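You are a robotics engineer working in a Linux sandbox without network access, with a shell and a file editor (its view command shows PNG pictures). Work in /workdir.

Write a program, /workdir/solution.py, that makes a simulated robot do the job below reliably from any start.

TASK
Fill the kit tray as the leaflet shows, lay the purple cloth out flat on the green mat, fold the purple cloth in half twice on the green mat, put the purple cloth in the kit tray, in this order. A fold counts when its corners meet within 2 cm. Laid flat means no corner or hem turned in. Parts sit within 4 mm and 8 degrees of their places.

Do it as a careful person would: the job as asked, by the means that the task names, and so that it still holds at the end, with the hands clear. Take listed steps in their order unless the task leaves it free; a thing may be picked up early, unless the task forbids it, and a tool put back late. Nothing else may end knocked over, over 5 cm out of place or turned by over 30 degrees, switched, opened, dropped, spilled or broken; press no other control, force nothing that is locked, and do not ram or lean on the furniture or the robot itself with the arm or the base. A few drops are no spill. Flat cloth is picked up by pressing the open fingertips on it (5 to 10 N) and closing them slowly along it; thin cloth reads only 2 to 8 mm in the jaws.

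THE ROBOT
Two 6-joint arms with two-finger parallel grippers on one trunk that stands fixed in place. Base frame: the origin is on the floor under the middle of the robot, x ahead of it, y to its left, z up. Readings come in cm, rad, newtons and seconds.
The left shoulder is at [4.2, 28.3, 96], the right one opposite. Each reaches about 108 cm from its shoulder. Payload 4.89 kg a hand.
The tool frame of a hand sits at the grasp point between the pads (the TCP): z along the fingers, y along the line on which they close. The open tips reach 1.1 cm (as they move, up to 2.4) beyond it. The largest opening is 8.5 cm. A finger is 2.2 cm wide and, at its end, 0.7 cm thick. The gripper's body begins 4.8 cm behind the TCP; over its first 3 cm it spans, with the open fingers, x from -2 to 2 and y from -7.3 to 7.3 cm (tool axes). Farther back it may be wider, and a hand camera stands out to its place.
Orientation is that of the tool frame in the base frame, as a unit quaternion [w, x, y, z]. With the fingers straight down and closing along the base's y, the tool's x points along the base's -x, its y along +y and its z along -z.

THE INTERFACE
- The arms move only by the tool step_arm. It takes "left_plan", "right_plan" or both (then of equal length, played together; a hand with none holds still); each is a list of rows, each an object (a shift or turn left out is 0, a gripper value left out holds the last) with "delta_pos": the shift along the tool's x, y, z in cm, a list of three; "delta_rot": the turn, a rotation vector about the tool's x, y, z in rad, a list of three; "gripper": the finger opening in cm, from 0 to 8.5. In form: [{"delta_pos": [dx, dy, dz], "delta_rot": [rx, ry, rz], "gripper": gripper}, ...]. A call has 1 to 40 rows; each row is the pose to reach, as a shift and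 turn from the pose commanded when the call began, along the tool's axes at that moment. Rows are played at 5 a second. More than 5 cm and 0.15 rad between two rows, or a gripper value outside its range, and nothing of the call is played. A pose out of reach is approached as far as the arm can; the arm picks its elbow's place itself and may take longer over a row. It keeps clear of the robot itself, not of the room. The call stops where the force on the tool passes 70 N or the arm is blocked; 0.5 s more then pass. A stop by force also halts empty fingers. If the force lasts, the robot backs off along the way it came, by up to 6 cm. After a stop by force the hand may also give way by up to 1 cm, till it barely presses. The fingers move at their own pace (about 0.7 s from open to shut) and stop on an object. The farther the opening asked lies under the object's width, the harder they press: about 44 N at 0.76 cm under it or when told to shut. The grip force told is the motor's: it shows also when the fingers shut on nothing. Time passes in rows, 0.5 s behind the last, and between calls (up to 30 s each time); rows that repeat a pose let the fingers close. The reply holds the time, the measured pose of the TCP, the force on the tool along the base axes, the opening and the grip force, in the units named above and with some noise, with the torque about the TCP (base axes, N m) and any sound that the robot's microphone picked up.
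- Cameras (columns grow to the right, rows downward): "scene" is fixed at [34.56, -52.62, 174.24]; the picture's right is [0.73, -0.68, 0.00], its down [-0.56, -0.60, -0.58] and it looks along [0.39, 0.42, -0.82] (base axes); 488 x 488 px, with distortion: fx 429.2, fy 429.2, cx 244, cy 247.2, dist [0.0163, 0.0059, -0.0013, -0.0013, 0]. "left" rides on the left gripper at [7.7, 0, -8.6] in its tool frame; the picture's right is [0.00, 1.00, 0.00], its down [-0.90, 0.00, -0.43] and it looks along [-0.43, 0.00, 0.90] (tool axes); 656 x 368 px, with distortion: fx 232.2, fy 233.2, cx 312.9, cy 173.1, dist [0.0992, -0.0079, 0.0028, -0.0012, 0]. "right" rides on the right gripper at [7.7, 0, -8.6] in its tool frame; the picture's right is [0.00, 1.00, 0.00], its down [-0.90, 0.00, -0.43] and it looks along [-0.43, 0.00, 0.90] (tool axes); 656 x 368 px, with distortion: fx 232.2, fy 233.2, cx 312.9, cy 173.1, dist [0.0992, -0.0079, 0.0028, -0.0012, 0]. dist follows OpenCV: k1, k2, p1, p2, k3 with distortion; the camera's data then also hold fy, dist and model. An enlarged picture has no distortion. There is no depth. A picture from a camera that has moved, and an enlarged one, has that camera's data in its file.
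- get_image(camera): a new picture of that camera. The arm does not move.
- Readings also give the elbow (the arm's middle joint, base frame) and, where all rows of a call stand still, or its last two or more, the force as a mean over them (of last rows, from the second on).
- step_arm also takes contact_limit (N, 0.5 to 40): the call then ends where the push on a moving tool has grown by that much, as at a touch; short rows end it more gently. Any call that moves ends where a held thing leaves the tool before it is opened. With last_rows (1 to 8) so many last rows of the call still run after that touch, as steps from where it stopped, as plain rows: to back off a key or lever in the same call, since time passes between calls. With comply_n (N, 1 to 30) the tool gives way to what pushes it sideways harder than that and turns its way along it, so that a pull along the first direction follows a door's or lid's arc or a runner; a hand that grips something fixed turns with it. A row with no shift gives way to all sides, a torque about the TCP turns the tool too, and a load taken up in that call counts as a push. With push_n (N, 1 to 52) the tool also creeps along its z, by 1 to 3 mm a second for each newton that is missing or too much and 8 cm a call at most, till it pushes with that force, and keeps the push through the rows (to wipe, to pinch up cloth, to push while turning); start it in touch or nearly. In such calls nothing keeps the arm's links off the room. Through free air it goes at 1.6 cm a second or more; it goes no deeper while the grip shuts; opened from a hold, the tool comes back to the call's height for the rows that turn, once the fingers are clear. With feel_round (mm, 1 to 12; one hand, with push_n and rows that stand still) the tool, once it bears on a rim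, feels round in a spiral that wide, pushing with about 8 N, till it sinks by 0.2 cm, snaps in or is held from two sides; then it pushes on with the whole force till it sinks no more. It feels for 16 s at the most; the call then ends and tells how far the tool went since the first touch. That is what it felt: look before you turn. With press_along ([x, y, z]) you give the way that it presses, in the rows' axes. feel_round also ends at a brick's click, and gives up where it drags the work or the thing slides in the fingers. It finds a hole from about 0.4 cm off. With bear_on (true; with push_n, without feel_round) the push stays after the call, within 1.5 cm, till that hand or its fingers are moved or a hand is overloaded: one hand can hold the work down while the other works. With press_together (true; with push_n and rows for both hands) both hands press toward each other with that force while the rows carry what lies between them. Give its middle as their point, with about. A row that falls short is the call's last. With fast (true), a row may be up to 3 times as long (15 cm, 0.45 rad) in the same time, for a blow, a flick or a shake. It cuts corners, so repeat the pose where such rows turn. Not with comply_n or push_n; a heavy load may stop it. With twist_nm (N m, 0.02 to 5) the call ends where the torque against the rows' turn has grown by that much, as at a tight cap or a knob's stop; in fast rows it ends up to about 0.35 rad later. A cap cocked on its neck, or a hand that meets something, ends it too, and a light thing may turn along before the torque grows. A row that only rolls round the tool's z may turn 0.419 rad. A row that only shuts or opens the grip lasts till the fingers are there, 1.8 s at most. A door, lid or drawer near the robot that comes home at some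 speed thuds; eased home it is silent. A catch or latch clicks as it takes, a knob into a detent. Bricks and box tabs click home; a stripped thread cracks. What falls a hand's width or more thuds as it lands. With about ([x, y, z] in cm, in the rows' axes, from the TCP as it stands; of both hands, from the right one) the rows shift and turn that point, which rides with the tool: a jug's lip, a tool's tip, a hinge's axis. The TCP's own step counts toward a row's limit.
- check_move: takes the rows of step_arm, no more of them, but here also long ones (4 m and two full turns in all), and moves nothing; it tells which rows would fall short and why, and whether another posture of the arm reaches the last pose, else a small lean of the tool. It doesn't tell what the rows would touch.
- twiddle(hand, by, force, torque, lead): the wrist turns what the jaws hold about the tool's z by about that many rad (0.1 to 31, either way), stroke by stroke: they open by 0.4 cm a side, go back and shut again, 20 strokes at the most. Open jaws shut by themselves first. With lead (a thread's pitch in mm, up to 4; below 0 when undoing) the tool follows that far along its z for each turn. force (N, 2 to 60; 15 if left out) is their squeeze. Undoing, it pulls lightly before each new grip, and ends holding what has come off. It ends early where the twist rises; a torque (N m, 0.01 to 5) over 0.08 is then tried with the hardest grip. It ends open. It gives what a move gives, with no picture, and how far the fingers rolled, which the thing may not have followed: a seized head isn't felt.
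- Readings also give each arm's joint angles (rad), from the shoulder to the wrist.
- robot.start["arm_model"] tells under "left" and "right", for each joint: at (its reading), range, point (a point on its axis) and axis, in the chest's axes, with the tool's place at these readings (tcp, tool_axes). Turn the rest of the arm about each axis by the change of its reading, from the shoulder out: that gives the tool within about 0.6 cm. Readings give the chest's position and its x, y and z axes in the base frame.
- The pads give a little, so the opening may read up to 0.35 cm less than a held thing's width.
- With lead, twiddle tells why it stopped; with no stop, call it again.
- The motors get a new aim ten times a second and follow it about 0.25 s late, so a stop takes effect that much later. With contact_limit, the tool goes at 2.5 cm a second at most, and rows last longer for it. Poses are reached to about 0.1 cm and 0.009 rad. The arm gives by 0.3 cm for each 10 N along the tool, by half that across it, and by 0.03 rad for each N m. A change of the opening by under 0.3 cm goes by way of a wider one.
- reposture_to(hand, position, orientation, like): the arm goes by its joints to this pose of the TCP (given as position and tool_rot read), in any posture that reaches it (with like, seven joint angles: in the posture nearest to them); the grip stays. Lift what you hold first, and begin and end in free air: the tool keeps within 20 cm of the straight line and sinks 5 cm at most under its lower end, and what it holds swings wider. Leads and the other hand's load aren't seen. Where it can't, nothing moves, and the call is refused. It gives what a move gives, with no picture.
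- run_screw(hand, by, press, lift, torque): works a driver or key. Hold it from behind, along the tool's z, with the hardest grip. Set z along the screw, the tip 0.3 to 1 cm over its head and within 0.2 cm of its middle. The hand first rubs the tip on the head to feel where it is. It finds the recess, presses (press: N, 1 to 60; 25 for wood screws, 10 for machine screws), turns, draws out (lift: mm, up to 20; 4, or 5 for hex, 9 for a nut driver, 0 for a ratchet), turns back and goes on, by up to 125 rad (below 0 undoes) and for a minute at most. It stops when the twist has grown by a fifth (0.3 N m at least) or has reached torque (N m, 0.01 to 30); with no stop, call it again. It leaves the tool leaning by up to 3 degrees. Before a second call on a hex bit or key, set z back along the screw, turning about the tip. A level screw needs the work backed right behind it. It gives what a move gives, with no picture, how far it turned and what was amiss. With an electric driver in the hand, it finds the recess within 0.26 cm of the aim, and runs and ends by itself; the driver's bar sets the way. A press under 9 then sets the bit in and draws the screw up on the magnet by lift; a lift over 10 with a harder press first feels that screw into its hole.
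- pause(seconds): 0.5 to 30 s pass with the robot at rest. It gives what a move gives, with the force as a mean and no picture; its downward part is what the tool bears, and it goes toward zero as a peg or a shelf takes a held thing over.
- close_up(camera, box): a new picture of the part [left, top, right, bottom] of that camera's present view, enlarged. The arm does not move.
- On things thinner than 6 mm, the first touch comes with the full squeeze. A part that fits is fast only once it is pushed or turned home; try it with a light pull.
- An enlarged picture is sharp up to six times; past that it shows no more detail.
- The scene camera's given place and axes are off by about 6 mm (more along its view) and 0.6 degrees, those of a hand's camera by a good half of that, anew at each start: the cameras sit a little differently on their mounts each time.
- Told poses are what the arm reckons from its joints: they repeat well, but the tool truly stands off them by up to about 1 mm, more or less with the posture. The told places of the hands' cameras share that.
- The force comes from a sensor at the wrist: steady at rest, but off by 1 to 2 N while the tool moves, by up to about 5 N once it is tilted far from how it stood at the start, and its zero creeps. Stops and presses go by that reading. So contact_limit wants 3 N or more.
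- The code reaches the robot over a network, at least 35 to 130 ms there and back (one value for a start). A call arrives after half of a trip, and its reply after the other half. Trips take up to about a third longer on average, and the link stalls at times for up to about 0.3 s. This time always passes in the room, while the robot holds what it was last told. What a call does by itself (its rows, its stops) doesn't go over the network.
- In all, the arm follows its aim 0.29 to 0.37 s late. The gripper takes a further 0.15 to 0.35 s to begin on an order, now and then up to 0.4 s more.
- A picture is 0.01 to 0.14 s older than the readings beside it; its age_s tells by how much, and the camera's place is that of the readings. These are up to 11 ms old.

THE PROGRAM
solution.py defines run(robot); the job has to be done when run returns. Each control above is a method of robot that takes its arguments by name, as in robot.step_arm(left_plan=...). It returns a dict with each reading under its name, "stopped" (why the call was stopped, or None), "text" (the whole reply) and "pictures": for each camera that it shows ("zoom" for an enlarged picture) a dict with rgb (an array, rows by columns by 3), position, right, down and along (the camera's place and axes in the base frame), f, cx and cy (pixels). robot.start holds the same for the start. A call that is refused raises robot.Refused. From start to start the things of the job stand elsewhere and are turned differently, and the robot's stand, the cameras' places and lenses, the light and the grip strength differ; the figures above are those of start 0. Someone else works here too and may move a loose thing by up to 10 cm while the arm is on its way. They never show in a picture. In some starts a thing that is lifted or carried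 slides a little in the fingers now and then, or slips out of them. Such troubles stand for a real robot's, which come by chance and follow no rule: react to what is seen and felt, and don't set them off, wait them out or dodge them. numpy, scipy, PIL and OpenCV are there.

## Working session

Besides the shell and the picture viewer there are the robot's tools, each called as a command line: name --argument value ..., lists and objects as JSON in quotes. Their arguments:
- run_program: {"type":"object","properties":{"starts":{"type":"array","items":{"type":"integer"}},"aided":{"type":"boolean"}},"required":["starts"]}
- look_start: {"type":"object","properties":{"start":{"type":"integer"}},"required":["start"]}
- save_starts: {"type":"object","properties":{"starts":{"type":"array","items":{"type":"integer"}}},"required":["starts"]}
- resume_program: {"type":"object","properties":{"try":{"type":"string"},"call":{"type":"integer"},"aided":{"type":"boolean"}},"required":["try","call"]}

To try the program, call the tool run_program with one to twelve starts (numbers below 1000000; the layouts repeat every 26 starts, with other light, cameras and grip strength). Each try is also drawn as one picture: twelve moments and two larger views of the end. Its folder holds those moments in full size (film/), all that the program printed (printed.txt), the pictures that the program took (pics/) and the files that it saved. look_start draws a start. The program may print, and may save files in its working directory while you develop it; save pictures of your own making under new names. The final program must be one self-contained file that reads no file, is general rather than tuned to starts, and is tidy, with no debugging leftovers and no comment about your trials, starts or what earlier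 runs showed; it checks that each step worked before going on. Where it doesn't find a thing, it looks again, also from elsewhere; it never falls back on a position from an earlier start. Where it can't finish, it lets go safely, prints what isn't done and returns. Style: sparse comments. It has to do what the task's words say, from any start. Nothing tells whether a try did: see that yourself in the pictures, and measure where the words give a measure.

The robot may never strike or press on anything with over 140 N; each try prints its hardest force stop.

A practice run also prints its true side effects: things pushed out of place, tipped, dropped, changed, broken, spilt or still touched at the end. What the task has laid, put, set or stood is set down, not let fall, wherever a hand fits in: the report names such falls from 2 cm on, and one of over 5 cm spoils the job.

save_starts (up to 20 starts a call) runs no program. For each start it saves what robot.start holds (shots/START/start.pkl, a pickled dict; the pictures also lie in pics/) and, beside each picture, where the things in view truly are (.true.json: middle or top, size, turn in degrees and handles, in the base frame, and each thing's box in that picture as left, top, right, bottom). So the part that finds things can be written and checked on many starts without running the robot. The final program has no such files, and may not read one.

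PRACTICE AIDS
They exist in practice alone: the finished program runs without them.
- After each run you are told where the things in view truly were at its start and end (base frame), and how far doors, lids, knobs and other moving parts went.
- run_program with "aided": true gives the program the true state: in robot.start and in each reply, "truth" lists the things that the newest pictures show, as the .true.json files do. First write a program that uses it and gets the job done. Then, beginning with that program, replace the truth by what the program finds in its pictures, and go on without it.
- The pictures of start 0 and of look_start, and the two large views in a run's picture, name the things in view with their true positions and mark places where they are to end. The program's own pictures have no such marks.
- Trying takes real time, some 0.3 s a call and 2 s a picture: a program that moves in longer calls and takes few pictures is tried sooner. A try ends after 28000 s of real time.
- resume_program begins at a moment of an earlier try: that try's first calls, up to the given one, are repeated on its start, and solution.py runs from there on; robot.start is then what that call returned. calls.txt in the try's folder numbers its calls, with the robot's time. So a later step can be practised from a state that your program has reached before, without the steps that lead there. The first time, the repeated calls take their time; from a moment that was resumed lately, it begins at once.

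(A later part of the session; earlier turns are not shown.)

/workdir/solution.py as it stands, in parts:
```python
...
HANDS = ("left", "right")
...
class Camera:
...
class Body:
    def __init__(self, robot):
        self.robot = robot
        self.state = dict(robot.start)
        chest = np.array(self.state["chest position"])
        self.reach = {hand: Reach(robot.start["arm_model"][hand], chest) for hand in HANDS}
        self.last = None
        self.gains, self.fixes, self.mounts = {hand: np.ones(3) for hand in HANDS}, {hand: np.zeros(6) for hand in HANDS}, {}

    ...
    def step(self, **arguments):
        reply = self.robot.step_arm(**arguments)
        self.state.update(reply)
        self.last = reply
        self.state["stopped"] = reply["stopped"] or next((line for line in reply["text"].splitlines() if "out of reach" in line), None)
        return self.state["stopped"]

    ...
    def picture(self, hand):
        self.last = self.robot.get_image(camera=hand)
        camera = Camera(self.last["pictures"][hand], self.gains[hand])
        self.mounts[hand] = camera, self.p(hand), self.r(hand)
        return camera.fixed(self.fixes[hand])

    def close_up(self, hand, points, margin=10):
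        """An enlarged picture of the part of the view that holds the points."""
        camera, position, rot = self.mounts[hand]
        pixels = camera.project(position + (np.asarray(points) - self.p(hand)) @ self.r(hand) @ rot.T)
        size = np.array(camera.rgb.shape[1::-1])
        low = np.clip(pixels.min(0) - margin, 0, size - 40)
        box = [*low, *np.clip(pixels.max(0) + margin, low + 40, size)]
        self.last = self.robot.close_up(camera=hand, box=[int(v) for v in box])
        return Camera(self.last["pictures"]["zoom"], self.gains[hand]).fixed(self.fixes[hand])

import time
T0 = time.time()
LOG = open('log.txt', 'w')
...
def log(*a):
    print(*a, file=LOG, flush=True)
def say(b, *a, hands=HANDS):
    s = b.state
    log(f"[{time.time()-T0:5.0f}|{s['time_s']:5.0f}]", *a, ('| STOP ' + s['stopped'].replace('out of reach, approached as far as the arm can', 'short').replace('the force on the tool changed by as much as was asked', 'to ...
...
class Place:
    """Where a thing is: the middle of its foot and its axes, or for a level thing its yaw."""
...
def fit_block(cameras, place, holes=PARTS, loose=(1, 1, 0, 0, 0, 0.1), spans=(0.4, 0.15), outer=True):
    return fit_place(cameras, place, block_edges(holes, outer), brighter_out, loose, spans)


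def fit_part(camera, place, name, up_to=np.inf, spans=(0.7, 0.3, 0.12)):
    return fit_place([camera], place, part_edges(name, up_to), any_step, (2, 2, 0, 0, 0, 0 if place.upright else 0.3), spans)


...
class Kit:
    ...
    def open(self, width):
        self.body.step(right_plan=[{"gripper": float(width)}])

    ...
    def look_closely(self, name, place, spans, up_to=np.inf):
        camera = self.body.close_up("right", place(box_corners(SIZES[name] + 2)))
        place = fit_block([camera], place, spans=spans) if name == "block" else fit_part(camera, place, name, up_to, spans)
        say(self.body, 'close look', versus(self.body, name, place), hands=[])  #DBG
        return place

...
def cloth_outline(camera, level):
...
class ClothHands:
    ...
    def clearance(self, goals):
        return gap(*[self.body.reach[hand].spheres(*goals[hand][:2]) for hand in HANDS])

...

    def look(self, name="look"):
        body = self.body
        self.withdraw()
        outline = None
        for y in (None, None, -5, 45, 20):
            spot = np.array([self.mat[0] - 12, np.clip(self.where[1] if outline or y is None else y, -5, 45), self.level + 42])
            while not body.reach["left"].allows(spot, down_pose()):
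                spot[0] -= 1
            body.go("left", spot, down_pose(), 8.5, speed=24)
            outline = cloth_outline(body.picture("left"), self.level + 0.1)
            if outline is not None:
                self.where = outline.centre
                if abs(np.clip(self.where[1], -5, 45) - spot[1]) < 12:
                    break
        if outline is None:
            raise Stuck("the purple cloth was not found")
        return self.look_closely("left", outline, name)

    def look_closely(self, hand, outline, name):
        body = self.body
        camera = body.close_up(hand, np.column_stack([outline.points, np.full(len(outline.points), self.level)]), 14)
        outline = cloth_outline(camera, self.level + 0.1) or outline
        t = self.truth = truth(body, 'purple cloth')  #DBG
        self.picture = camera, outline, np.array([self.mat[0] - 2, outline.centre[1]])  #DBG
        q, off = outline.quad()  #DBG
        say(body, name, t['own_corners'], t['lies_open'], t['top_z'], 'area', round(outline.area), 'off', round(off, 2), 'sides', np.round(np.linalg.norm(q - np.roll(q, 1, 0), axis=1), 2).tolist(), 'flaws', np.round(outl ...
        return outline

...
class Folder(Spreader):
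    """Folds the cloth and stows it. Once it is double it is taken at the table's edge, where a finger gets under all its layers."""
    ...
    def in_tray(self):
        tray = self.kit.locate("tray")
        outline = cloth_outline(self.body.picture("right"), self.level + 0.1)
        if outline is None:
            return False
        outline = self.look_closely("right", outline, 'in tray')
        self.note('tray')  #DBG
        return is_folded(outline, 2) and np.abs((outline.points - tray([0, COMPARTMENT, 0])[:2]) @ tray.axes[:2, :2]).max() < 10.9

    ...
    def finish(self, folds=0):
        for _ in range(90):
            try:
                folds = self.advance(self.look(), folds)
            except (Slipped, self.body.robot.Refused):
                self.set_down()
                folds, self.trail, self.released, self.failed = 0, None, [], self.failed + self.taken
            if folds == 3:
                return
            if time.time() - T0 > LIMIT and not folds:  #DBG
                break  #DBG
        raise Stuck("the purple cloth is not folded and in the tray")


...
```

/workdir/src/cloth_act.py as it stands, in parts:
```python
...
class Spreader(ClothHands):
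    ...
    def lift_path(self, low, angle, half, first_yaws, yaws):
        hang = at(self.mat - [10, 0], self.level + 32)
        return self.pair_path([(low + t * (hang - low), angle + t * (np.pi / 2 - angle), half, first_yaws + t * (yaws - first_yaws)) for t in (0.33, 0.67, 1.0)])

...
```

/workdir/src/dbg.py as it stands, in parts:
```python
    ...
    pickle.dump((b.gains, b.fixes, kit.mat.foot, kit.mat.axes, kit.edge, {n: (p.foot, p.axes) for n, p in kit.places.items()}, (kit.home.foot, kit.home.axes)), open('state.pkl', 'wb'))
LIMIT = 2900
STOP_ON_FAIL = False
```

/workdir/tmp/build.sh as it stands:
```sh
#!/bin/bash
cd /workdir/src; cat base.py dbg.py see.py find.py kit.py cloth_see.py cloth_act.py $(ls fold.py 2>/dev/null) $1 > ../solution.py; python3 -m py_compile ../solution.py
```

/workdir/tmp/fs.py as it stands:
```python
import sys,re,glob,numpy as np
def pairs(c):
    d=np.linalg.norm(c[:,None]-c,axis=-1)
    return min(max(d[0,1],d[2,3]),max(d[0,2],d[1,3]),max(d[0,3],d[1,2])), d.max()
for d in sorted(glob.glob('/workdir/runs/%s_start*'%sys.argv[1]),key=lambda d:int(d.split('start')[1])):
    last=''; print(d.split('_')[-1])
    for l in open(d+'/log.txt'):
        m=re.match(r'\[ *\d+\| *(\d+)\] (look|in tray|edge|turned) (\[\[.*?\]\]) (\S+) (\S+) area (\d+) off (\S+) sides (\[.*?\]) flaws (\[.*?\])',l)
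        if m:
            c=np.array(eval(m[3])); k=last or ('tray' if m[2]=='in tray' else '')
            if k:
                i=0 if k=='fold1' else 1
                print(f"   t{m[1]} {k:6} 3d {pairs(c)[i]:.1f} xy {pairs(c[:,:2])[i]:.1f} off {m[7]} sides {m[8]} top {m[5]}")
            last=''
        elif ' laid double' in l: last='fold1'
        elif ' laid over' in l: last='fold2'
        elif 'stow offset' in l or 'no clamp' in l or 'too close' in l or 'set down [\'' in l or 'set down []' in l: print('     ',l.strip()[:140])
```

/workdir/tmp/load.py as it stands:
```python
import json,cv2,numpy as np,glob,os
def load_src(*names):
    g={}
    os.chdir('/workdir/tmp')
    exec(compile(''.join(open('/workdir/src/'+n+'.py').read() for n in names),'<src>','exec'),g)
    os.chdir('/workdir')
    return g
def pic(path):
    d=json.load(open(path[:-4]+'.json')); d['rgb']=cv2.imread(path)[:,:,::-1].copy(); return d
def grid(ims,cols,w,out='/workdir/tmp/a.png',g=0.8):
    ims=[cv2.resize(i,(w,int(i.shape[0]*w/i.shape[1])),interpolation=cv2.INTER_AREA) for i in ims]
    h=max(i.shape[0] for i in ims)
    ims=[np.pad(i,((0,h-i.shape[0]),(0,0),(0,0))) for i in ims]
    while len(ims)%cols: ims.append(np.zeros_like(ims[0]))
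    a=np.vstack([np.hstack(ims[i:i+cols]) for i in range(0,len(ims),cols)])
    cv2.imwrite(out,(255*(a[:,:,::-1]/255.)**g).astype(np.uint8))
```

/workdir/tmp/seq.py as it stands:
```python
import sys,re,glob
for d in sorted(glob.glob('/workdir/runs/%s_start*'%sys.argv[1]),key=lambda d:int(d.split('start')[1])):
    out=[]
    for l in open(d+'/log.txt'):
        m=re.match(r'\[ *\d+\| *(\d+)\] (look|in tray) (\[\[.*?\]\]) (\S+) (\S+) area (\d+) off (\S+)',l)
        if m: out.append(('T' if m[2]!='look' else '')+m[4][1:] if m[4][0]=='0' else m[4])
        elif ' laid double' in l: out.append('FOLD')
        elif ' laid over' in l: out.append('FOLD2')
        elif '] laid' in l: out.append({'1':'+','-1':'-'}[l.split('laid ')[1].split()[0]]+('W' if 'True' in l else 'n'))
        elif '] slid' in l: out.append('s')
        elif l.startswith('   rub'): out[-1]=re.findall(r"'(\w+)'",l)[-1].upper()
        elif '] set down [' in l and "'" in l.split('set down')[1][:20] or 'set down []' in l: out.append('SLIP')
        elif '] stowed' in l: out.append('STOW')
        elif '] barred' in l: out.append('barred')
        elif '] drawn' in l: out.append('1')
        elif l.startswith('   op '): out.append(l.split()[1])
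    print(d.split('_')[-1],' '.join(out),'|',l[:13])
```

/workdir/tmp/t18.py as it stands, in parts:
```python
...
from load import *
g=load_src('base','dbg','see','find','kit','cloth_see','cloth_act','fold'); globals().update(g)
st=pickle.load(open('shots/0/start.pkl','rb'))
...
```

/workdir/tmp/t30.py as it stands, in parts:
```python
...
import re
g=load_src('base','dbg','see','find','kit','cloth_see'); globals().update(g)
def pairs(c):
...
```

```bash
cd /workdir; cat > tmp/t33.py <<'EOF'
import sys,pickle; sys.path.insert(0,'/workdir/tmp')
from load import *
g=load_src('base','dbg','see','find','kit','cloth_see','cloth_act','fold'); globals().update(g)
st=pickle.load(open('shots/0/start.pkl','rb'))
class R: start=st
b=Body(R()); k=SimpleNamespace(body=b,mat=Place([81.5,11.5,74]),level=74,edge=61); w=Folder(k)
goals=w.lift_path(np.array([79,24.5,81.2]),0.07,5.3,np.radians([-61,-117]),np.radians([25,-31]))
for i in range(3): print(w.clearance({h:goals[h][i:i+1] for h in HANDS}))
EOF
python3 tmp/t33.py
cat > tmp/release.py <<'EOF'
import re,ast,sys,py_compile
parts=[open(f'/workdir/src/{n}.py').read() for n in ('base','see','find','kit','cloth_see','cloth_act','fold','main')]
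s=''.join(parts)
s=''.join(l for l in s.splitlines(True) if '#DBG' not in l)
s=re.sub(r"self\.look\('\w+'\)","self.look()",s)
s=s.replace('def look(self, name="look")','def look(self)').replace('def look_closely(self, hand, outline, name)','def look_closely(self, hand, outline)')
s=s.replace('self.look_closely("left", outline, name)','self.look_closely("left", outline)').replace("""self.look_closely("right", outline, 'in tray')""",'self.look_closely("right", outline)')
s=s.replace('''        outline = cloth_outline(camera, self.level + 0.1) or outline
        return outline
''','''        return cloth_outline(camera, self.level + 0.1) or outline
''')
s=s.replace('        self.last = None\n','').replace('        self.last = reply\n','')
s=s.replace('''        self.last = self.robot.get_image(camera=hand)
        camera = Camera(self.last["pictures"][hand], self.gains[hand])''','''        camera = Camera(self.robot.get_image(camera=hand)["pictures"][hand], self.gains[hand])''')
s=s.replace('''        self.last = self.robot.close_up(camera=hand, box=[int(v) for v in box])
        return Camera(self.last["pictures"]["zoom"], self.gains[hand])''','''        reply = self.robot.close_up(camera=hand, box=[int(v) for v in box])
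        return Camera(reply["pictures"]["zoom"], self.gains[hand])''')
s=s.replace('''        place = fit_block([camera], place, spans=spans) if name == "block" else fit_part(camera, place, name, up_to, spans)
        return place
''','''        return fit_block([camera], place, spans=spans) if name == "block" else fit_part(camera, place, name, up_to, spans)
''')
s=re.sub(r'\n{3,}(    def )',r'\n\n\1',s)
s=re.sub(r'\n{4,}','\n\n\n',s)
s='"""Fills the kit tray, spreads the purple cloth on the green mat, folds it twice and puts it in the tray."""\n'+s
for word in ('truth','self.last','DBG','log(','say(','open(\'','STOP_ON','LIMIT','time.time'):
    assert word not in s,word
open('/workdir/solution.py','w').write(s); py_compile.compile('/workdir/solution.py',doraise=True)
tree=ast.parse(s)
names=[n.name for n in ast.walk(tree) if isinstance(n,(ast.FunctionDef,ast.ClassDef))]+[t.id for n in tree.body if isinstance(n,ast.Assign) for x in n.targets for t in ast.walk(x) if isinstance(t,ast.Name)]
print('unused:',[n for n in names if len(re.findall(r'\b'+n+r'\b',s))<2], len(s.splitlines()),'lines')
EOF
python3 tmp/release.py; python3 -m pyflakes solution.py 2>&1 | head
```

```text
-2.2533841318881898
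-1.183889579109508
-1.1839685128231152
python3.13: No module named pyflakesTraceback (most recent call last):
  File "/workdir/tmp/release.py", line 26, in <module>
    assert word not in s,word
           ^^^^^^^^^^^^^
AssertionError: log(
```

```bash
cd /workdir; sed -i "s/'DBG','log(','say('/'DBG',' log(','say('/" tmp/release.py; python3 tmp/release.py; sed -i 's/^LIMIT = 2900/LIMIT = 3300/' src/dbg.py; tmp/build.sh main.py; python3 tmp/t18.py 2>&1 | tail -2 | cut -c1-200
```

```text
unused: ['__call__'] 1952 lines
24 [86.5 16.5] [(True, (15.9), (13.1)), (True, (3.2), (12.7)), (True, (24.3), (8.5)), ([(0.2), (0.9), (0.0), (0.0)], (45.7), (35.8)), ((5.0), (45.7), (35.8))] [1.2, 1.2, 1.2]
25 [86.5 11.5] [(True, (12.4), (13.6)), (True, (3.2), (11.6)), (True, (29.0), (3.6)), ([(0.3), (0.7), (0.0), (0.0)], (41.0), (31.6)), ((9.0), (41.0), (31.6))] [1.2, 1.2, 1.2]
```

run_program --starts '[57,59,60,62,64,66,69,71,72,74,76,77]' --aided true

```text
start 57: the program ran to its end; ended at 136 s after 88 calls; force stops 0; side effects: none; picture: runs/061_start57/film.png
truly, at the start (base frame, cm): kit tray middle [81.2, -8.5, 75.9], turned 110.0 degrees; foam block middle [86.5, -37.7, 76.1], turned 3.0 degrees; blue spray bottle middle [92.5, -46.3, 78.8], turned 159.0 degrees; green refill bottle middle [77.7, -29.2, 78.1], turned 95.0 degrees; yellow swab tube middle [81.2, -50.4, 77.6], turned 124.0 degrees; red lens brush middle [72.6, -40.9, 77.9], turned 169.0 degrees; purple cloth middle [80.6, 42.7, 76.3], its own corners [[73.4, 48.2, 75.6], [75.3, 42.5, 74.1], [74.2, 38.2, 74.4], [89.7, 49.6, 74.1]], 23% lying open; green mat top [81.5, 11.5, 74.2], turned -90.0 degrees; kit tray top [84.0, -7.4, 74.5], turned 110.0 degrees
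truly, at the end (base frame, cm): kit tray middle [81.2, -8.5, 75.9], turned 110.0 degrees; foam block middle [86.5, -37.7, 76.1], turned 3.0 degrees; blue spray bottle middle [92.5, -46.3, 78.8], turned 159.0 degrees; green refill bottle middle [77.7, -29.2, 78.1], turned 95.0 degrees; yellow swab tube middle [81.2, -50.4, 77.6], turned 124.0 degrees; red lens brush middle [72.6, -40.9, 77.9], turned 169.0 degrees; purple cloth middle [80.6, 42.7, 76.3], its own corners [[73.4, 48.2, 75.6], [75.3, 42.5, 74.1], [74.2, 38.2, 74.4], [89.7, 49.6, 74.1]], 23% lying open; green mat top [81.5, 11.5, 74.2], turned -90.0 degrees; kit tray top [84.0, -7.4, 74.5], turned 110.0 degrees
Stopped: the kit tray was not found.
135.6 174
Not done: fill the kit tray; lay the cloth flat, fold it twice and put it in the tray; put the tray back and look it over.

start 59: the program ran to its end; ended at 1011 s after 503 calls; force stops 0; side effects: none; picture: runs/061_start59/film.png
truly, at the start (base frame, cm): kit tray middle [84.6, -15.1, 75.8], turned 99.0 degrees; foam block middle [85.0, -50.7, 76.1], turned -173.0 degrees; blue spray bottle middle [85.1, -41.9, 78.8], turned -165.0 degrees; green refill bottle middle [99.0, -45.8, 78.1], turned -97.0 degrees; yellow swab tube middle [68.6, -37.4, 77.6], turned 116.0 degrees; red lens brush middle [74.1, -33.8, 77.9], turned 97.0 degrees; purple cloth middle [89.3, 40.3, 76.0], its own corners [[79.8, 43.7, 75.5], [86.9, 40.0, 74.1], [91.4, 32.9, 76.5], [90.5, 51.9, 74.1]], 31% lying open; green mat top [81.5, 11.5, 74.2], turned -90.0 degrees; kit tray top [87.5, -14.6, 74.5], turned 99.0 degrees
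truly, at the end (base frame, cm): kit tray middle [84.6, -15.6, 75.8], turned 98.0 degrees; foam block middle [73.8, -17.1, 76.6], turned 99.0 degrees; blue spray bottle middle [75.0, -24.7, 80.9], turned -66.0 degrees; green refill bottle middle [74.1, -19.2, 80.2], turned 6.0 degrees; yellow swab tube middle [73.4, -14.2, 79.7], turned -149.0 degrees; red lens brush middle [72.8, -9.4, 80.1], turned 179.0 degrees; purple cloth middle [88.3, -15.1, 75.0], its own corners [[80.4, -9.1, 75.6], [80.8, -9.3, 75.2], [80.0, -10.2, 75.1], [80.8, -8.7, 75.7]], 26% lying open; green mat top [81.5, 11.5, 74.2], turned -90.0 degrees; kit tray top [87.6, -15.2, 74.5], turned 98.0 degrees
1010.5 2367
Done.

start 60: the program ran to its end; ended at 704 s after 391 calls; force stops 0; side effects: none; picture: runs/061_start60/film.png
truly, at the start (base frame, cm): kit tray middle [92.2, -25.0, 75.9], turned 104.0 degrees; foam block middle [88.5, -46.4, 76.1], turned 8.0 degrees; blue spray bottle middle [71.2, -57.0, 78.8], turned 175.0 degrees; green refill bottle middle [86.2, -57.2, 78.1], turned -169.0 degrees; yellow swab tube middle [91.9, -56.3, 77.6], turned 34.0 degrees; red lens brush middle [79.8, -65.7, 77.9], turned 72.0 degrees; purple cloth middle [85.7, 20.6, 76.2], its own corners [[79.9, 28.3, 74.5], [84.4, 20.2, 74.1], [81.9, 18.2, 78.8], [92.7, 29.0, 74.1]], 25% lying open; green mat top [86.5, -3.5, 74.2], turned -90.0 degrees; kit tray top [95.1, -24.2, 74.5], turned 104.0 degrees
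truly, at the end (base frame, cm): kit tray middle [92.1, -25.0, 75.9], turned 104.0 degrees; foam block middle [81.4, -27.6, 76.6], turned 104.0 degrees; blue spray bottle middle [83.3, -35.0, 80.9], turned 120.0 degrees; green refill bottle middle [81.9, -29.8, 80.3], turned 126.0 degrees; yellow swab tube middle [80.7, -24.7, 79.8], turned -32.0 degrees; red lens brush middle [79.6, -20.0, 80.2], turned -166.0 degrees; purple cloth middle [95.6, -23.2, 75.0], its own corners [[86.8, -18.1, 75.5], [87.4, -17.8, 76.1], [86.9, -19.2, 74.7], [87.2, -18.4, 74.7]], 26% lying open; green mat top [86.5, -3.5, 74.2], turned -90.0 degrees; kit tray top [95.0, -24.2, 74.5], turned 104.0 degrees
703.5 1387
Done.

start 62: the program ran to its end; ended at 839 s after 467 calls; force stops 0; side effects: none; picture: runs/061_start62/film.png
truly, at the start (base frame, cm): kit tray middle [80.8, -15.5, 75.8], turned -90.0 degrees; foam block middle [94.9, -37.6, 76.1], turned -14.0 degrees; blue spray bottle middle [65.8, -41.1, 78.8], turned 95.0 degrees; green refill bottle middle [84.2, -49.4, 78.1], turned 51.0 degrees; yellow swab tube middle [75.4, -43.2, 77.6], turned 45.0 degrees; red lens brush middle [97.1, -49.8, 77.9], turned -92.0 degrees; purple cloth middle [82.0, 40.8, 75.8], its own corners [[75.2, 48.7, 74.1], [77.3, 40.8, 74.2], [76.8, 35.0, 75.6], [93.9, 48.7, 74.1]], 31% lying open; green mat top [81.5, 11.5, 74.2], turned -90.0 degrees; kit tray top [77.8, -15.5, 74.4], turned -90.0 degrees
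truly, at the end (base frame, cm): kit tray middle [80.8, -15.5, 75.8], turned -90.0 degrees; foam block middle [91.6, -15.6, 76.6], turned -90.0 degrees; blue spray bottle middle [91.6, -8.1, 81.0], turned -177.0 degrees; green refill bottle middle [91.6, -13.5, 80.3], turned 146.0 degrees; yellow swab tube middle [91.6, -18.6, 79.7], turned 136.0 degrees; red lens brush middle [91.6, -23.5, 80.0], turned 2.0 degrees; purple cloth middle [78.6, -14.9, 74.9], its own corners [[71.2, -8.5, 74.7], [71.3, -8.0, 74.7], [71.4, -7.7, 75.3], [72.6, -10.1, 74.8]], 26% lying open; green mat top [81.5, 11.5, 74.2], turned -90.0 degrees; kit tray top [77.8, -15.5, 74.4], turned -90.0 degrees
838.5 1708
Done.

start 64: the program ran to its end; ended at 1290 s after 686 calls; force stops 0; side effects: none; picture: runs/061_start64/film.png
truly, at the start (base frame, cm): kit tray middle [91.4, -17.1, 75.8], turned 76.0 degrees; foam block middle [69.8, -36.9, 76.1], turned 95.0 degrees; blue spray bottle middle [78.1, -42.4, 78.8], turned -17.0 degrees; green refill bottle middle [87.5, -39.6, 78.1], turned -91.0 degrees; yellow swab tube middle [98.0, -40.0, 77.6], turned -172.0 degrees; red lens brush middle [85.5, -49.3, 77.9], turned -161.0 degrees; purple cloth middle [83.5, 44.7, 76.0], its own corners [[74.2, 46.0, 74.2], [80.3, 42.5, 74.4], [81.2, 38.2, 74.1], [85.3, 56.0, 74.1]], 26% lying open; green mat top [86.5, 11.5, 74.2], turned -90.0 degrees; kit tray top [94.3, -17.8, 74.4], turned 76.0 degrees
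truly, at the end (base frame, cm): kit tray middle [85.1, -36.0, 75.7], turned 76.0 degrees; foam block middle [74.5, -33.4, 76.5], turned 75.0 degrees; blue spray bottle middle [72.6, -40.8, 80.8], turned 59.0 degrees; green refill bottle middle [73.9, -35.6, 80.1], turned -18.0 degrees; yellow swab tube middle [75.2, -30.6, 79.6], turned -97.0 degrees; red lens brush middle [76.5, -25.8, 79.9], turned -82.0 degrees; purple cloth middle [76.2, 10.6, 75.1], its own corners [[73.2, 1.4, 75.3], [71.8, 24.2, 75.9], [81.5, 16.1, 74.3], [80.5, -3.0, 75.1]], 53% lying open; green mat top [86.5, 11.5, 74.2], turned -90.0 degrees; kit tray top [88.0, -36.7, 74.3], turned 76.0 degrees
Stopped: the purple cloth is not folded and in the tray.
1290.0 3314
Not done: lay the cloth flat, fold it twice and put it in the tray; put the tray back and look it over.

start 66: the program ran to its end; ended at 764 s after 426 calls; force stops 0; side effects: none; picture: runs/061_start66/film.png
truly, at the start (base frame, cm): kit tray middle [78.1, -26.5, 75.8], turned -177.0 degrees; foam block middle [93.5, -48.6, 76.1], turned 177.0 degrees; blue spray bottle middle [74.2, -52.7, 78.8], turned 91.0 degrees; green refill bottle middle [82.1, -58.8, 78.1], turned 39.0 degrees; yellow swab tube middle [73.6, -58.1, 77.6], turned -42.0 degrees; red lens brush middle [104.2, -61.5, 77.9], turned 98.0 degrees; purple cloth middle [78.4, 27.0, 75.8], its own corners [[70.5, 33.7, 75.1], [75.5, 26.5, 74.1], [78.8, 13.8, 74.7], [88.0, 36.7, 74.3]], 36% lying open; green mat top [81.5, -3.5, 74.2], turned -90.0 degrees; kit tray top [77.9, -23.5, 74.5], turned -177.0 degrees
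truly, at the end (base frame, cm): kit tray middle [77.8, -26.6, 75.8], turned -178.0 degrees; foam block middle [78.2, -37.5, 76.5], turned -177.0 degrees; blue spray bottle middle [85.8, -37.2, 80.9], turned 59.0 degrees; green refill bottle middle [80.4, -37.5, 80.2], turned 55.0 degrees; yellow swab tube middle [75.2, -37.7, 79.6], turned -26.0 degrees; red lens brush middle [70.4, -37.8, 80.0], turned 114.0 degrees; purple cloth middle [78.2, -22.8, 75.0], its own corners [[71.1, -29.8, 74.8], [71.9, -30.3, 74.8], [71.4, -30.0, 75.6], [72.0, -30.1, 74.6]], 26% lying open; green mat top [81.5, -3.5, 74.2], turned -90.0 degrees; kit tray top [77.7, -23.6, 74.5], turned -178.0 degrees
764.3 1472
Done.

start 69: the program ran to its end; ended at 1332 s after 705 calls; force stops 0; side effects: none; picture: runs/061_start69/film.png
truly, at the start (base frame, cm): kit tray middle [84.8, -20.5, 75.8], turned 75.0 degrees; foam block middle [78.4, -42.1, 76.1], turned -1.0 degrees; blue spray bottle middle [72.3, -48.8, 78.8], turned -160.0 degrees; green refill bottle middle [97.6, -41.0, 78.1], turned -128.0 degrees; yellow swab tube middle [79.0, -48.8, 77.6], turned 29.0 degrees; red lens brush middle [91.7, -46.5, 77.9], turned 93.0 degrees; purple cloth middle [79.1, 31.5, 76.2], its own corners [[73.7, 39.2, 74.7], [77.3, 31.7, 74.1], [73.3, 28.5, 74.4], [86.5, 38.4, 74.1]], 26% lying open; green mat top [81.5, 6.5, 74.2], turned -90.0 degrees; kit tray top [87.7, -21.3, 74.5], turned 75.0 degrees
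truly, at the end (base frame, cm): kit tray middle [80.5, -39.7, 75.7], turned 74.0 degrees; foam block middle [70.0, -36.8, 76.5], turned 75.0 degrees; blue spray bottle middle [68.0, -44.1, 80.8], turned -80.0 degrees; green refill bottle middle [69.5, -39.0, 80.1], turned -51.0 degrees; yellow swab tube middle [70.8, -33.9, 79.6], turned 108.0 degrees; red lens brush middle [72.1, -29.3, 79.9], turned 170.0 degrees; purple cloth middle [76.8, 5.3, 74.8], its own corners [[89.7, -10.4, 74.9], [91.2, 17.8, 75.3], [63.1, 20.2, 74.2], [63.2, -5.0, 75.0]], 84% lying open; green mat top [81.5, 6.5, 74.2], turned -90.0 degrees; kit tray top [83.4, -40.5, 74.3], turned 74.0 degrees
Stopped: the purple cloth is not folded and in the tray.
1331.5 3327
Not done: lay the cloth flat, fold it twice and put it in the tray; put the tray back and look it over.

start 71: the program ran to its end; ended at 1393 s after 728 calls; force stops 0; side effects: none; picture: runs/061_start71/film.png
truly, at the start (base frame, cm): kit tray middle [83.8, -26.2, 75.8], turned 173.0 degrees; foam block middle [82.5, -46.0, 76.1], turned 2.0 degrees; blue spray bottle middle [83.3, -61.0, 78.8], turned -163.0 degrees; green refill bottle middle [71.5, -63.8, 78.1], turned -101.0 degrees; yellow swab tube middle [107.9, -46.4, 77.6], turned -122.0 degrees; red lens brush middle [90.2, -55.1, 77.9], turned -16.0 degrees; purple cloth middle [82.7, 23.5, 76.3], its own corners [[73.6, 25.2, 74.1], [80.8, 22.2, 74.1], [79.5, 18.0, 75.6], [83.7, 34.6, 74.1]], 21% lying open; green mat top [81.5, 1.5, 74.2], turned -90.0 degrees; kit tray top [84.1, -23.3, 74.5], turned 173.0 degrees
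truly, at the end (base frame, cm): kit tray middle [83.5, -26.3, 75.8], turned 173.0 degrees; foam block middle [82.2, -36.9, 76.5], turned 173.0 degrees; blue spray bottle middle [89.7, -37.9, 80.9], turned -155.0 degrees; green refill bottle middle [84.3, -37.2, 80.2], turned -85.0 degrees; yellow swab tube middle [79.1, -36.6, 79.6], turned -124.0 degrees; red lens brush middle [74.4, -36.0, 80.0], turned -14.0 degrees; purple cloth middle [83.7, -22.8, 75.0], its own corners [[77.2, -29.4, 74.6], [76.5, -29.1, 75.2], [76.4, -29.9, 75.1], [76.3, -28.9, 74.6]], 26% lying open; green mat top [81.5, 1.5, 74.2], turned -90.0 degrees; kit tray top [83.8, -23.3, 74.5], turned 173.0 degrees
1393.4 3397
Done.

start 72: the program ran to its end; ended at 653 s after 348 calls; force stops 0; side effects: none; picture: runs/061_start72/film.png
truly, at the start (base frame, cm): kit tray middle [88.7, -22.5, 75.8], turned -67.0 degrees; foam block middle [70.8, -50.8, 76.1], turned 91.0 degrees; blue spray bottle middle [84.9, -49.1, 78.8], turned -167.0 degrees; green refill bottle middle [93.3, -63.6, 78.1], turned 150.0 degrees; yellow swab tube middle [87.9, -54.7, 77.6], turned -119.0 degrees; red lens brush middle [90.1, -46.4, 77.9], turned 48.0 degrees; purple cloth middle [74.7, 29.2, 76.0], its own corners [[68.3, 36.2, 75.2], [72.4, 29.0, 74.1], [69.6, 25.8, 76.3], [83.1, 37.6, 74.1]], 26% lying open; green mat top [81.5, 1.5, 74.2], turned -90.0 degrees; kit tray top [86.0, -23.7, 74.5], turned -67.0 degrees
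truly, at the end (base frame, cm): kit tray middle [88.6, -22.3, 75.8], turned -67.0 degrees; foam block middle [98.7, -18.0, 76.7], turned -67.0 degrees; blue spray bottle middle [95.8, -11.0, 81.1], turned 140.0 degrees; green refill bottle middle [97.8, -16.0, 80.3], turned 96.0 degrees; yellow swab tube middle [99.9, -20.7, 79.8], turned -178.0 degrees; red lens brush middle [101.7, -25.2, 80.1], turned -17.0 degrees; purple cloth middle [86.6, -22.6, 75.0], its own corners [[77.4, -19.8, 74.7], [77.6, -19.0, 75.2], [77.6, -18.2, 75.3], [77.8, -18.0, 75.3]], 27% lying open; green mat top [81.5, 1.5, 74.2], turned -90.0 degrees; kit tray top [85.8, -23.5, 74.5], turned -67.0 degrees
653.0 1298
Done.

start 74: the program ran to its end; ended at 751 s after 409 calls; force stops 0; side effects: none; picture: runs/061_start74/film.png
truly, at the start (base frame, cm): kit tray middle [85.1, -15.5, 75.9], turned -107.0 degrees; foam block middle [92.5, -41.9, 76.1], turned -31.0 degrees; blue spray bottle middle [67.9, -34.8, 78.8], turned 30.0 degrees; green refill bottle middle [79.5, -58.3, 78.1], turned -20.0 degrees; yellow swab tube middle [77.2, -47.8, 77.6], turned -18.0 degrees; red lens brush middle [95.7, -57.2, 77.9], turned 110.0 degrees; purple cloth middle [79.4, 34.5, 76.4], its own corners [[73.4, 40.7, 74.7], [78.1, 34.2, 74.1], [72.5, 30.1, 74.1], [89.0, 41.3, 74.1]], 23% lying open; green mat top [81.5, 6.5, 74.2], turned -90.0 degrees; kit tray top [82.2, -14.6, 74.5], turned -107.0 degrees
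truly, at the end (base frame, cm): kit tray middle [85.1, -15.5, 75.9], turned -107.0 degrees; foam block middle [95.5, -18.6, 76.6], turned -107.0 degrees; blue spray bottle middle [97.7, -11.5, 81.0], turned 97.0 degrees; green refill bottle middle [96.1, -16.6, 80.3], turned 66.0 degrees; yellow swab tube middle [94.6, -21.5, 79.7], turned 61.0 degrees; red lens brush middle [93.3, -26.2, 80.0], turned -166.0 degrees; purple cloth middle [83.2, -14.4, 75.0], its own corners [[78.7, -5.6, 74.9], [79.2, -5.9, 76.4], [77.7, -6.4, 74.7], [78.6, -6.0, 74.8]], 26% lying open; green mat top [81.5, 6.5, 74.2], turned -90.0 degrees; kit tray top [82.2, -14.6, 74.5], turned -107.0 degrees
751.4 1506
Done.

start 76: the program ran to its end; ended at 789 s after 427 calls; force stops 0; side effects: none; picture: runs/061_start76/film.png
truly, at the start (base frame, cm): kit tray middle [84.5, -14.5, 75.7], turned -90.0 degrees; foam block middle [93.0, -30.8, 76.1], turned 175.0 degrees; blue spray bottle middle [88.7, -38.5, 78.8], turned -26.0 degrees; green refill bottle middle [70.3, -30.9, 78.1], turned -7.0 degrees; yellow swab tube middle [84.6, -49.3, 77.6], turned 95.0 degrees; red lens brush middle [100.6, -43.7, 77.9], turned 56.0 degrees; purple cloth middle [83.6, 47.4, 76.2], its own corners [[74.9, 52.6, 75.6], [81.7, 45.3, 74.3], [79.3, 42.7, 76.0], [86.1, 58.2, 74.1]], 24% lying open; green mat top [86.5, 16.5, 74.2], turned -90.0 degrees; kit tray top [81.5, -14.5, 74.3], turned -90.0 degrees
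truly, at the end (base frame, cm): kit tray middle [84.5, -14.4, 75.7], turned -90.0 degrees; foam block middle [95.5, -14.4, 76.5], turned -90.0 degrees; blue spray bottle middle [95.5, -6.8, 80.8], turned 65.0 degrees; green refill bottle middle [95.6, -12.3, 80.1], turned -103.0 degrees; yellow swab tube middle [95.5, -17.4, 79.6], turned -169.0 degrees; red lens brush middle [95.4, -22.3, 79.9], turned 147.0 degrees; purple cloth middle [82.5, -14.2, 74.8], its own corners [[75.3, -6.9, 75.0], [76.3, -6.8, 75.5], [75.3, -8.1, 74.6], [75.2, -7.2, 74.8]], 26% lying open; green mat top [86.5, 16.5, 74.2], turned -90.0 degrees; kit tray top [81.5, -14.4, 74.3], turned -90.0 degrees
789.2 1360
Done.

start 77: the program ran to its end; ended at 650 s after 371 calls; force stops 0; side effects: none; picture: runs/061_start77/film.png
truly, at the start (base frame, cm): kit tray middle [85.3, -16.8, 75.8], turned 177.0 degrees; foam block middle [88.1, -37.2, 76.1], turned 0.0 degrees; blue spray bottle middle [74.0, -44.1, 78.8], turned 128.0 degrees; green refill bottle middle [91.7, -45.4, 78.1], turned -66.0 degrees; yellow swab tube middle [73.8, -34.8, 77.6], turned 16.0 degrees; red lens brush middle [79.2, -50.5, 77.9], turned -142.0 degrees; purple cloth middle [94.0, 36.6, 75.7], its own corners [[85.3, 42.3, 74.3], [92.8, 37.0, 74.1], [95.7, 22.5, 75.4], [101.7, 47.6, 74.1]], 34% lying open; green mat top [86.5, 11.5, 74.2], turned -90.0 degrees; kit tray top [85.5, -13.8, 74.5], turned 177.0 degrees
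truly, at the end (base frame, cm): kit tray middle [85.3, -16.7, 75.8], turned 178.0 degrees; foam block middle [84.8, -27.6, 76.5], turned 178.0 degrees; blue spray bottle middle [92.3, -27.9, 80.9], turned 127.0 degrees; green refill bottle middle [86.9, -27.8, 80.2], turned -65.0 degrees; yellow swab tube middle [81.7, -27.5, 79.6], turned -10.0 degrees; red lens brush middle [76.9, -27.3, 80.0], turned -138.0 degrees; purple cloth middle [85.5, -13.0, 75.0], its own corners [[78.1, -19.8, 74.7], [78.4, -19.7, 74.6], [79.1, -20.1, 74.6], [78.1, -19.5, 74.9]], 27% lying open; green mat top [86.5, 11.5, 74.2], turned -90.0 degrees; kit tray top [85.4, -13.7, 74.5], turned 178.0 degrees
649.8 1275
Done.
```

```bash
cd /workdir; python3 tmp/seq.py 061; python3 tmp/fs.py 061; cat runs/061_start57/log.txt | cut -c1-220 | head -40
```

```text
start57  |    scan blue 
start59 .31 .38 +n .46 -n .38 +n .37 -n .33 +n .56 -n .41 +n .74 +W .64 s .97 s NEAR .89 s .97 IRON IRON .97 FOLD .49 s s FOLD2 .26 s STOW T.26 T.26 | [ 2365| 1007]
start60 .25 .4 +W .55 s .5 -n .59 +W .68 s 1.0 s .98 FOLD .51 s s s FOLD2 .26 s STOW T.26 T.26 | [ 1384|  700]
start62 .31 .35 +W .45 s .48 -n .54 +W .64 s .86 s NEAR .87 s .99 IRON .99 -W .84 s NEAR .81 s .98 IRON IRON .99 FOLD .5 s s FOLD2 .25 s STOW T.26 T.26 | [ 1704|  834]
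start64 .26 .38 SLIP .34 .36 -n .37 +n .5 -W .93 s .93 s NEAR .86 s .95 IRON IRON .95 s NEAR .86 s .97 +W .69 s .91 s NEAR .86 s .96 s NEAR .86 s .95 IRON IRON .39 s .52 .43 -n .3 +n .4 -n .39 +n .62 +W .64 s .86 s NEAR .87 s .98 FOLD .51 .33 +n .38 .43 -W | [ 3299| 1280]
start66 .36 .52 -n .5 +n .74 -W .79 s NEAR .67 s .98 FOLD .5 s s FOLD2 .26 s STOW T.26 T.26 | [ 1469|  761]
start69 .26 .28 +W .64 s .79 -W .85 s NEAR .79 s .98 FOLD .5 .36 +W .42 -n .32 +n .41 -n .29 +n .62 -W .85 s NEAR .8 s .98 IRON .52 s .52 .41 -n .25 +W .48 s .51 -W .9 s NEAR .85 s .94 IRON IRON IRON .96 -W .87 s NEAR .82 s .94 s NEAR .87 s .95 IRON IRON IRON .91 -W | [ 3312| 1321]
start71 .21 .33 -n .39 +n .33 -W .3 +W .35 -n .38 .4 -n .45 .32 +n .39 -n .35 +W .62 s .82 s NEAR .78 s .84 +W .65 s .84 s NEAR .74 s .84 s NEAR .74 s .85 -W .86 s NEAR .87 s .97 FOLD .5 s s FOLD2 .27 s STOW T.26 T.26 | [ 3395| 1390]
start72 .26 .41 -n .39 +n .79 +W .67 s .99 FOLD .49 s s FOLD2 .25 s STOW T.27 T.27 | [ 1295|  649]
start74 .23 .42 -W .6 +n .78 -W .76 +W .63 s .89 s NEAR .87 s .98 FOLD .49 s s FOLD2 .26 s STOW T.27 T.26 | [ 1502|  748]
start76 .24 .37 +n .69 +W .69 s .98 FOLD .5 s s FOLD2 .26 s STOW T.26 T.26 | [ 1357|  784]
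start77 .34 .48 -n .38 .3 -W .96 s .97 s NEAR .86 s .99 FOLD .52 s s FOLD2 .26 s STOW T.25 T.27 | [ 1272|  646]
start57
start59
   t846 fold1  3d 1.9 xy 0.8 off 0.56 sides [29.63, 14.86, 29.82, 15.04] top 76.4
   t918 fold2  3d 1.2 xy 0.5 off 0.26 sides [14.59, 15.11, 15.05, 14.81] top 76.0
   t974 tray   3d 1.8 xy 1.7 off 0.59 sides [15.18, 15.25, 15.03, 15.15] top 76.1
   t1004 tray   3d 1.8 xy 1.7 off 0.59 sides [15.29, 15.28, 15.03, 15.21] top 76.3
start60
   t532 fold1  3d 0.8 xy 0.7 off 0.52 sides [29.53, 14.85, 30.13, 15.14] top 75.5
   t612 fold2  3d 1.8 xy 0.8 off 0.26 sides [14.82, 15.14, 15.07, 14.68] top 75.9
   t667 tray   3d 2.0 xy 1.5 off 0.26 sides [15.18, 15.25, 15.01, 15.29] top 76.2
   t698 tray   3d 2.0 xy 1.5 off 0.26 sides [15.28, 15.32, 15.13, 15.32] top 76.3
start62
   t679 fold1  3d 1.5 xy 1.5 off 0.26 sides [29.74, 14.75, 29.87, 14.86] top 75.5
   t750 fold2  3d 1.8 xy 1.8 off 0.2 sides [15.05, 14.99, 14.81, 14.78] top 75.9
   t805 tray   3d 2.6 xy 2.6 off 0.32 sides [14.8, 15.29, 15.03, 15.33] top 76.3
   t832 tray   3d 2.7 xy 2.7 off 0.31 sides [14.87, 15.32, 15.06, 15.37] top 76.3
start64
      [  494|  335] too close 10.2 | STOP row 3 (left hand): touch | l p[76.4, 16.9, 108.8] F[0.7, -3.9, 0.1] o0.32 g28.5 | r p[76.5, 6.0, 108.8] 
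      [  508|  339] set down ['left']  | l p[76.6, 17.1, 108.7] F[0.2, -0.4, 0.8] o0.32 g28.5 | r p[76.1, 5.7, 113.6] F[0.1, 0.4, -0.8] o4.54 g0.0
   t1138 fold1  3d 2.7 xy 2.7 off 0.42 sides [14.65, 29.81, 14.96, 29.98] top 76.1
start66
   t603 fold1  3d 1.7 xy 0.9 off 0.49 sides [14.71, 29.86, 14.96, 29.94] top 75.7
   t670 fold2  3d 1.5 xy 1.4 off 0.42 sides [14.62, 15.12, 14.59, 14.68] top 76.5
   t730 tray   3d 1.2 xy 0.9 off 0.37 sides [15.28, 14.93, 15.47, 15.01] top 77.0
   t760 tray   3d 1.2 xy 0.9 off 0.36 sides [15.35, 14.91, 15.55, 15.22] top 77.1
start69
   t497 fold1  3d 2.9 xy 2.8 off 0.93 sides [14.89, 30.69, 14.57, 29.89] top 77.0
start71
   t1223 fold1  3d 1.1 xy 1.1 off 0.61 sides [14.87, 29.6, 14.73, 29.92] top 75.6
   t1294 fold2  3d 2.4 xy 1.7 off 0.53 sides [14.81, 14.74, 15.25, 14.72] top 76.5
   t1356 tray   3d 1.1 xy 1.0 off 0.23 sides [15.14, 15.37, 15.03, 15.45] top 76.3
   t1388 tray   3d 1.1 xy 1.0 off 0.27 sides [15.11, 15.36, 15.06, 15.5] top 76.4
start72
   t499 fold1  3d 1.5 xy 0.9 off 0.31 sides [29.75, 15.08, 29.89, 14.65] top 75.6
   t564 fold2  3d 1.7 xy 0.9 off 0.24 sides [15.03, 15.09, 14.85, 14.75] top 75.8
   t618 tray   3d 1.9 xy 1.8 off 0.37 sides [15.11, 15.26, 15.01, 15.39] top 76.2
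   t647 tray   3d 1.9 xy 1.8 off 0.38 sides [15.24, 15.22, 15.11, 15.42] top 76.2
start74
   t590 fold1  3d 0.7 xy 0.6 off 0.38 sides [14.88, 29.9, 14.86, 29.88] top 75.4
   t660 fold2  3d 1.3 xy 0.6 off 0.24 sides [14.78, 15.03, 15.2, 14.85] top 75.5
   t715 tray   3d 2.3 xy 1.6 off 0.68 sides [15.14, 15.01, 15.22, 15.37] top 76.2
   t746 tray   3d 2.3 xy 1.6 off 0.64 sides [15.24, 15.07, 15.3, 15.42] top 76.4
start76
   t629 fold1  3d 1.0 xy 1.0 off 0.21 sides [14.9, 29.68, 14.96, 29.81] top 75.6
   t699 fold2  3d 2.0 xy 1.4 off 0.32 sides [14.69, 15.22, 15.44, 15.0] top 75.9
   t755 tray   3d 1.9 xy 1.6 off 0.25 sides [15.19, 15.17, 14.95, 15.21] top 76.2
   t782 tray   3d 1.9 xy 1.6 off 0.26 sides [15.17, 15.12, 14.95, 15.14] top 76.2
start77
   t491 fold1  3d 0.7 xy 0.7 off 0.47 sides [14.83, 29.74, 15.04, 29.86] top 75.5
   t558 fold2  3d 2.1 xy 1.0 off 0.25 sides [15.11, 14.79, 14.75, 14.55] top 76.4
   t615 tray   3d 1.3 xy 1.2 off 0.35 sides [15.01, 15.56, 15.25, 15.32] top 76.0
   t645 tray   3d 1.2 xy 1.2 off 0.35 sides [15.11, 15.57, 15.29, 15.37] top 76.2
   scan blue at [92.44, -46.51, 73.99] yaw 0.0 tilt 0.0 score 1.00 | err [-0.06, -0.21, 0.04] true tilt 0
   scan yellow at [81.44, -51.01, 73.99] yaw 0.0 tilt 0.0 score 0.85 | err [0.24, -0.61, -0.01] true tilt 0
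   scan red at [72.69, -41.01, 73.99] yaw 0.0 tilt 0.0 score 0.75 | err [0.09, -0.11, 0.04] true tilt 0
   scan blue at [92.44, -46.26, 73.99] yaw 0.0 tilt 0.0 score 1.00 | err [-0.06, 0.04, 0.04] true tilt 0
   scan yellow at [68.69, -73.26, 73.99] yaw 0.0 tilt 0.0 score 0.81 | err [-12.51, -22.86, -0.01] true tilt 0
   scan blue at [92.44, -46.26, 73.99] yaw 0.0 tilt 0.0 score 1.00 | err [-0.06, 0.04, 0.04] true tilt 0
   scan blue at [92.19, -46.51, 73.99] yaw 0.0 tilt 0.0 score 1.00 | err [-0.31, -0.21, 0.04] true tilt 0
```

```bash
cd /workdir; cat src/find.py | sed -n 30,160p; ls runs/061_start57/pics | head -60
```

```text
        if name != "red":
            lines.append(arc(part.top[0] - 0.02, part.top[1] - 0.02, toward + np.pi * (eye[2] > part.top[1]), 1.5))
        lines = np.vstack(lines)
        return lines[lines[:, 2] <= up_to]
    return edges


def block_edges(holes=PARTS, outer=True):
    def edges(eye):
        rings = [arc(PARTS[name].radius + 0.07, BLOCK_SIZE[2], 0, 3.05, PARTS[name].hole) for name in holes]
        return np.vstack(rings + [box_edges(BLOCK_SIZE)(eye)] * outer)
    return edges


def rim_lines(eye):
    """The middle lines of the tops of the tray's walls and of its divider."""
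    half_x, half_y, _ = (TRAY_SIZE - WALL) / 2
    return np.array([[x, y, TRAY_SIZE[2], 1, 0, 0] for x in np.arange(-10, 10.1, 0.5) for y in (-half_y, DIVIDER, half_y)]
                    + [[x, y, TRAY_SIZE[2], 0, 1, 0] for y in np.arange(-13, 13.1, 0.5) for x in (-half_x, half_x)])


def any_step(slope):
    return np.linalg.norm(slope, axis=-1)


def brighter_out(slope):
    return 2 * slope[..., 0]


def bright_line(slope):
    return -1.5 * np.gradient(slope[..., 1], axis=1)


def is_dark(rgb):
    red, blue, green = tints(rgb)
    return (np.abs(red) < 0.22) & (blue > -0.21) & (blue < 0.25) & (green < 0.72 * TABLE_RGB[1])


def is_white(rgb):
    red, blue, green = tints(rgb)
    return (np.abs(red) < 0.14) & (blue > -0.24) & (blue < 0.15) & (green > 0.66 * TABLE_RGB[1])


def colour_of(name, rgb):
    return np.clip(PARTS[name].tint(*tints(rgb)[:2]), 0, 1)


def spot_part(area, camera, name, level, tray, axes):
    """The likeliest place of a part along one of the axes: its colour where it belongs, none beside it, its lid on top."""
    part, radius = PARTS[name], PARTS[name].radius
    image, free = area.seen(camera, level + 1.0)
    near = cv2.dilate((free & (colour_of(name, image) > 0.5)).astype(np.uint8), np.ones((int(5 / area.step),) * 2, np.uint8)) > 0
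    if tray is not None:
        near &= np.abs((np.abs((area.points - tray.foot[:2]) @ tray.axes[:2, :2]) - TRAY_SIZE[:2] / 2).max(-1)) > 0.8
    cells, best = np.flatnonzero(near)[:20000], None
    if not len(cells):
        return None
    own = [(radius, 0, z) for z in np.linspace(0.7, part.band, 3)]
    own += [(*(1.25 * heading(angle))[:2], 6.35) for angle in (-1.0, -0.3, 0.3, 1.0)] if part.band < 3 else [(0.8 * radius, side * 0.6 * radius, part.band / 2) for side in (1, -1)]
    marks = np.array(own + [(radius + 0.4, 0, -0.7), (0, radius + 0.8, 1.5), (0, -radius - 0.8, 1.5), (0, 0, part.top[1] - 0.4)])
    for axis in axes:
        feet = np.column_stack([area.points.reshape(-1, 2)[cells], np.full(len(cells), level + radius * (1 - axis[2]))])
        across = np.cross(axis, camera.position - feet)
        across /= np.linalg.norm(across, axis=1, keepdims=True)
        colours, free = colours_at(camera, feet[:, None] + marks[:, :1] * np.cross(across, axis)[:, None] + marks[:, 1:2] * across[:, None] + marks[:, 2:] * axis)
        colour, lid, scores = free * colour_of(name, colours), colours[:, -1], np.zeros(near.shape, np.float32)
        scores.flat[cells] = 0.75 * (colour[:, :-4].mean(1) - colour[:, -4:].mean(1)) + 0.25 * (free[:, -1] & (is_dark(lid) | (is_white(lid) & (name != "red"))))
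        rank = cv2.GaussianBlur(scores, (0, 0), 0.25 / area.step).flat[cells]
        if best is None or rank.max() > best.rank:
            best = Place(feet[rank.argmax()], turn(np.pi / 2 * np.cross(UP, axis)))
            best.rank, best.score = rank.max(), scores.flat[cells[rank.argmax()]]
    return best


def spot(camera, name, level, low, high, tray=None, fallen=False):
    """Rough places that a thing may have within a part of the table, the likeliest first."""
    if name == "tray":
        places = [Map(low, high).rectangle(camera, TRAY_SIZE, level, lambda rgb: np.where(is_table(rgb) | is_mat(rgb), -1.0, 0.6 + 0.4 * is_white(rgb)))]
    elif name == "block":
        places = [Map(low, high).rectangle(camera, BLOCK_SIZE, level, lambda rgb: 2.0 * is_dark(rgb) - 1)]
    else:
        ways = [[UP]] + [[heading(angle) for angle in np.arange(0, 6.2, 0.2)]] * fallen
        places = [spot_part(Map(low, high, 0.25), camera, name, level, tray, axes) for axes in ways]
    return sorted((place for place in places if place is not None and place.score > 0.6), key=lambda place: -place.score)


def overlap(tray, mat):
    """How far the tray reaches over the mat's right edge."""
    return tray(box_corners(TRAY_SIZE))[:4, 1].max() - (mat.foot[1] - MAT_SIZE[1] / 2)


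def resting(tray, mat):
    """The tray as it rests on the table, and on the mat's edge where it reaches over that."""
    tray = Place(at(tray.foot, mat.foot[2]), tray.yaw)
    half, over = tray(box_corners(TRAY_SIZE))[:, 1].max() - tray.foot[1], overlap(tray, mat)
    slope = MAT_SIZE[2] / max(2 * half - over, half) * (over > 0)
    return tray.changed(slope * half * UP, (slope, 0, 0))


def fit_tray(camera, place, mat, spans=(1.6, 0.7, 0.25)):
    return fit_place([camera], resting(place, mat), rim_lines, bright_line, spans=spans)


def fit_block(cameras, place, holes=PARTS, loose=(1, 1, 0, 0, 0, 0.1), spans=(0.4, 0.15), outer=True):
    return fit_place(cameras, place, block_edges(holes, outer), brighter_out, loose, spans)


def fit_part(camera, place, name, up_to=np.inf, spans=(0.7, 0.3, 0.12)):
    return fit_place([camera], place, part_edges(name, up_to), any_step, (2, 2, 0, 0, 0, 0 if place.upright else 0.3), spans)


def shows_part(camera, place, name):
    """Whether a part's colour is seen on its upper half at a place."""
    part, toward = PARTS[name], angle_of(place.local(camera.position))
    rings = ((1.3, 6.25), (1.2, 6.5)) if part.band < 3 else ((part.radius, part.band - 0.8), (part.radius, part.band))
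    points = np.array([arc(radius, z, toward, 0.8)[:, :3] for radius, z in rings])
    return colour_of(name, np.nan_to_num(sample(camera.image, camera.project(place(points))))).mean() > 0.5


def measure(camera, name, rough, mat):
    """The exact place of a thing on the table, from its rough one."""
    if name == "tray":
        return max((fit_tray(camera, rough.changed([x, 0, 0], half * UP), mat) for x in (0, -2, -4) for half in (0, np.pi)), key=lambda fitted: fitted.support)
    if name == "block":
        place = fit_place([camera], rough, box_edges(BLOCK_SIZE), brighter_out, spans=(1.5, 0.6, 0.2))
        return max((fit_block([camera], place.changed(shift * place.axes[:, 0], half * UP)) for shift in (-0.8, 0, 0.8) for half in (0, np.pi)), key=lambda fitted: fitted.support)
    return fit_part(camera, rough, name)
000_left.json
000_left.png
000_right.json
000_right.png
000_scene.json
000_scene.png
002_left.json
002_left.png
003_right.json
003_right.png
007_left.json
007_left.png
009_left.json
009_left.png
012_left.json
012_left.png
014_left.json
014_left.png
017_left.json
017_left.png
019_left.json
019_left.png
023_right.json
023_right.png
026_right.json
026_right.png
029_right.json
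029_right.png
031_right.json
031_right.png
034_right.json
034_right.png
036_right.json
036_right.png
040_right.json
040_right.png
042_right.json
042_right.png
045_right.json
045_right.png
047_right.json
047_right.png
050_right.json
050_right.png
052_right.json
052_right.png
055_right.json
055_right.png
057_right.json
057_right.png
060_right.json
060_right.png
062_right.json
062_right.png
064_right.json
064_right.png
067_right.json
067_right.png
069_right.json
069_right.png
```

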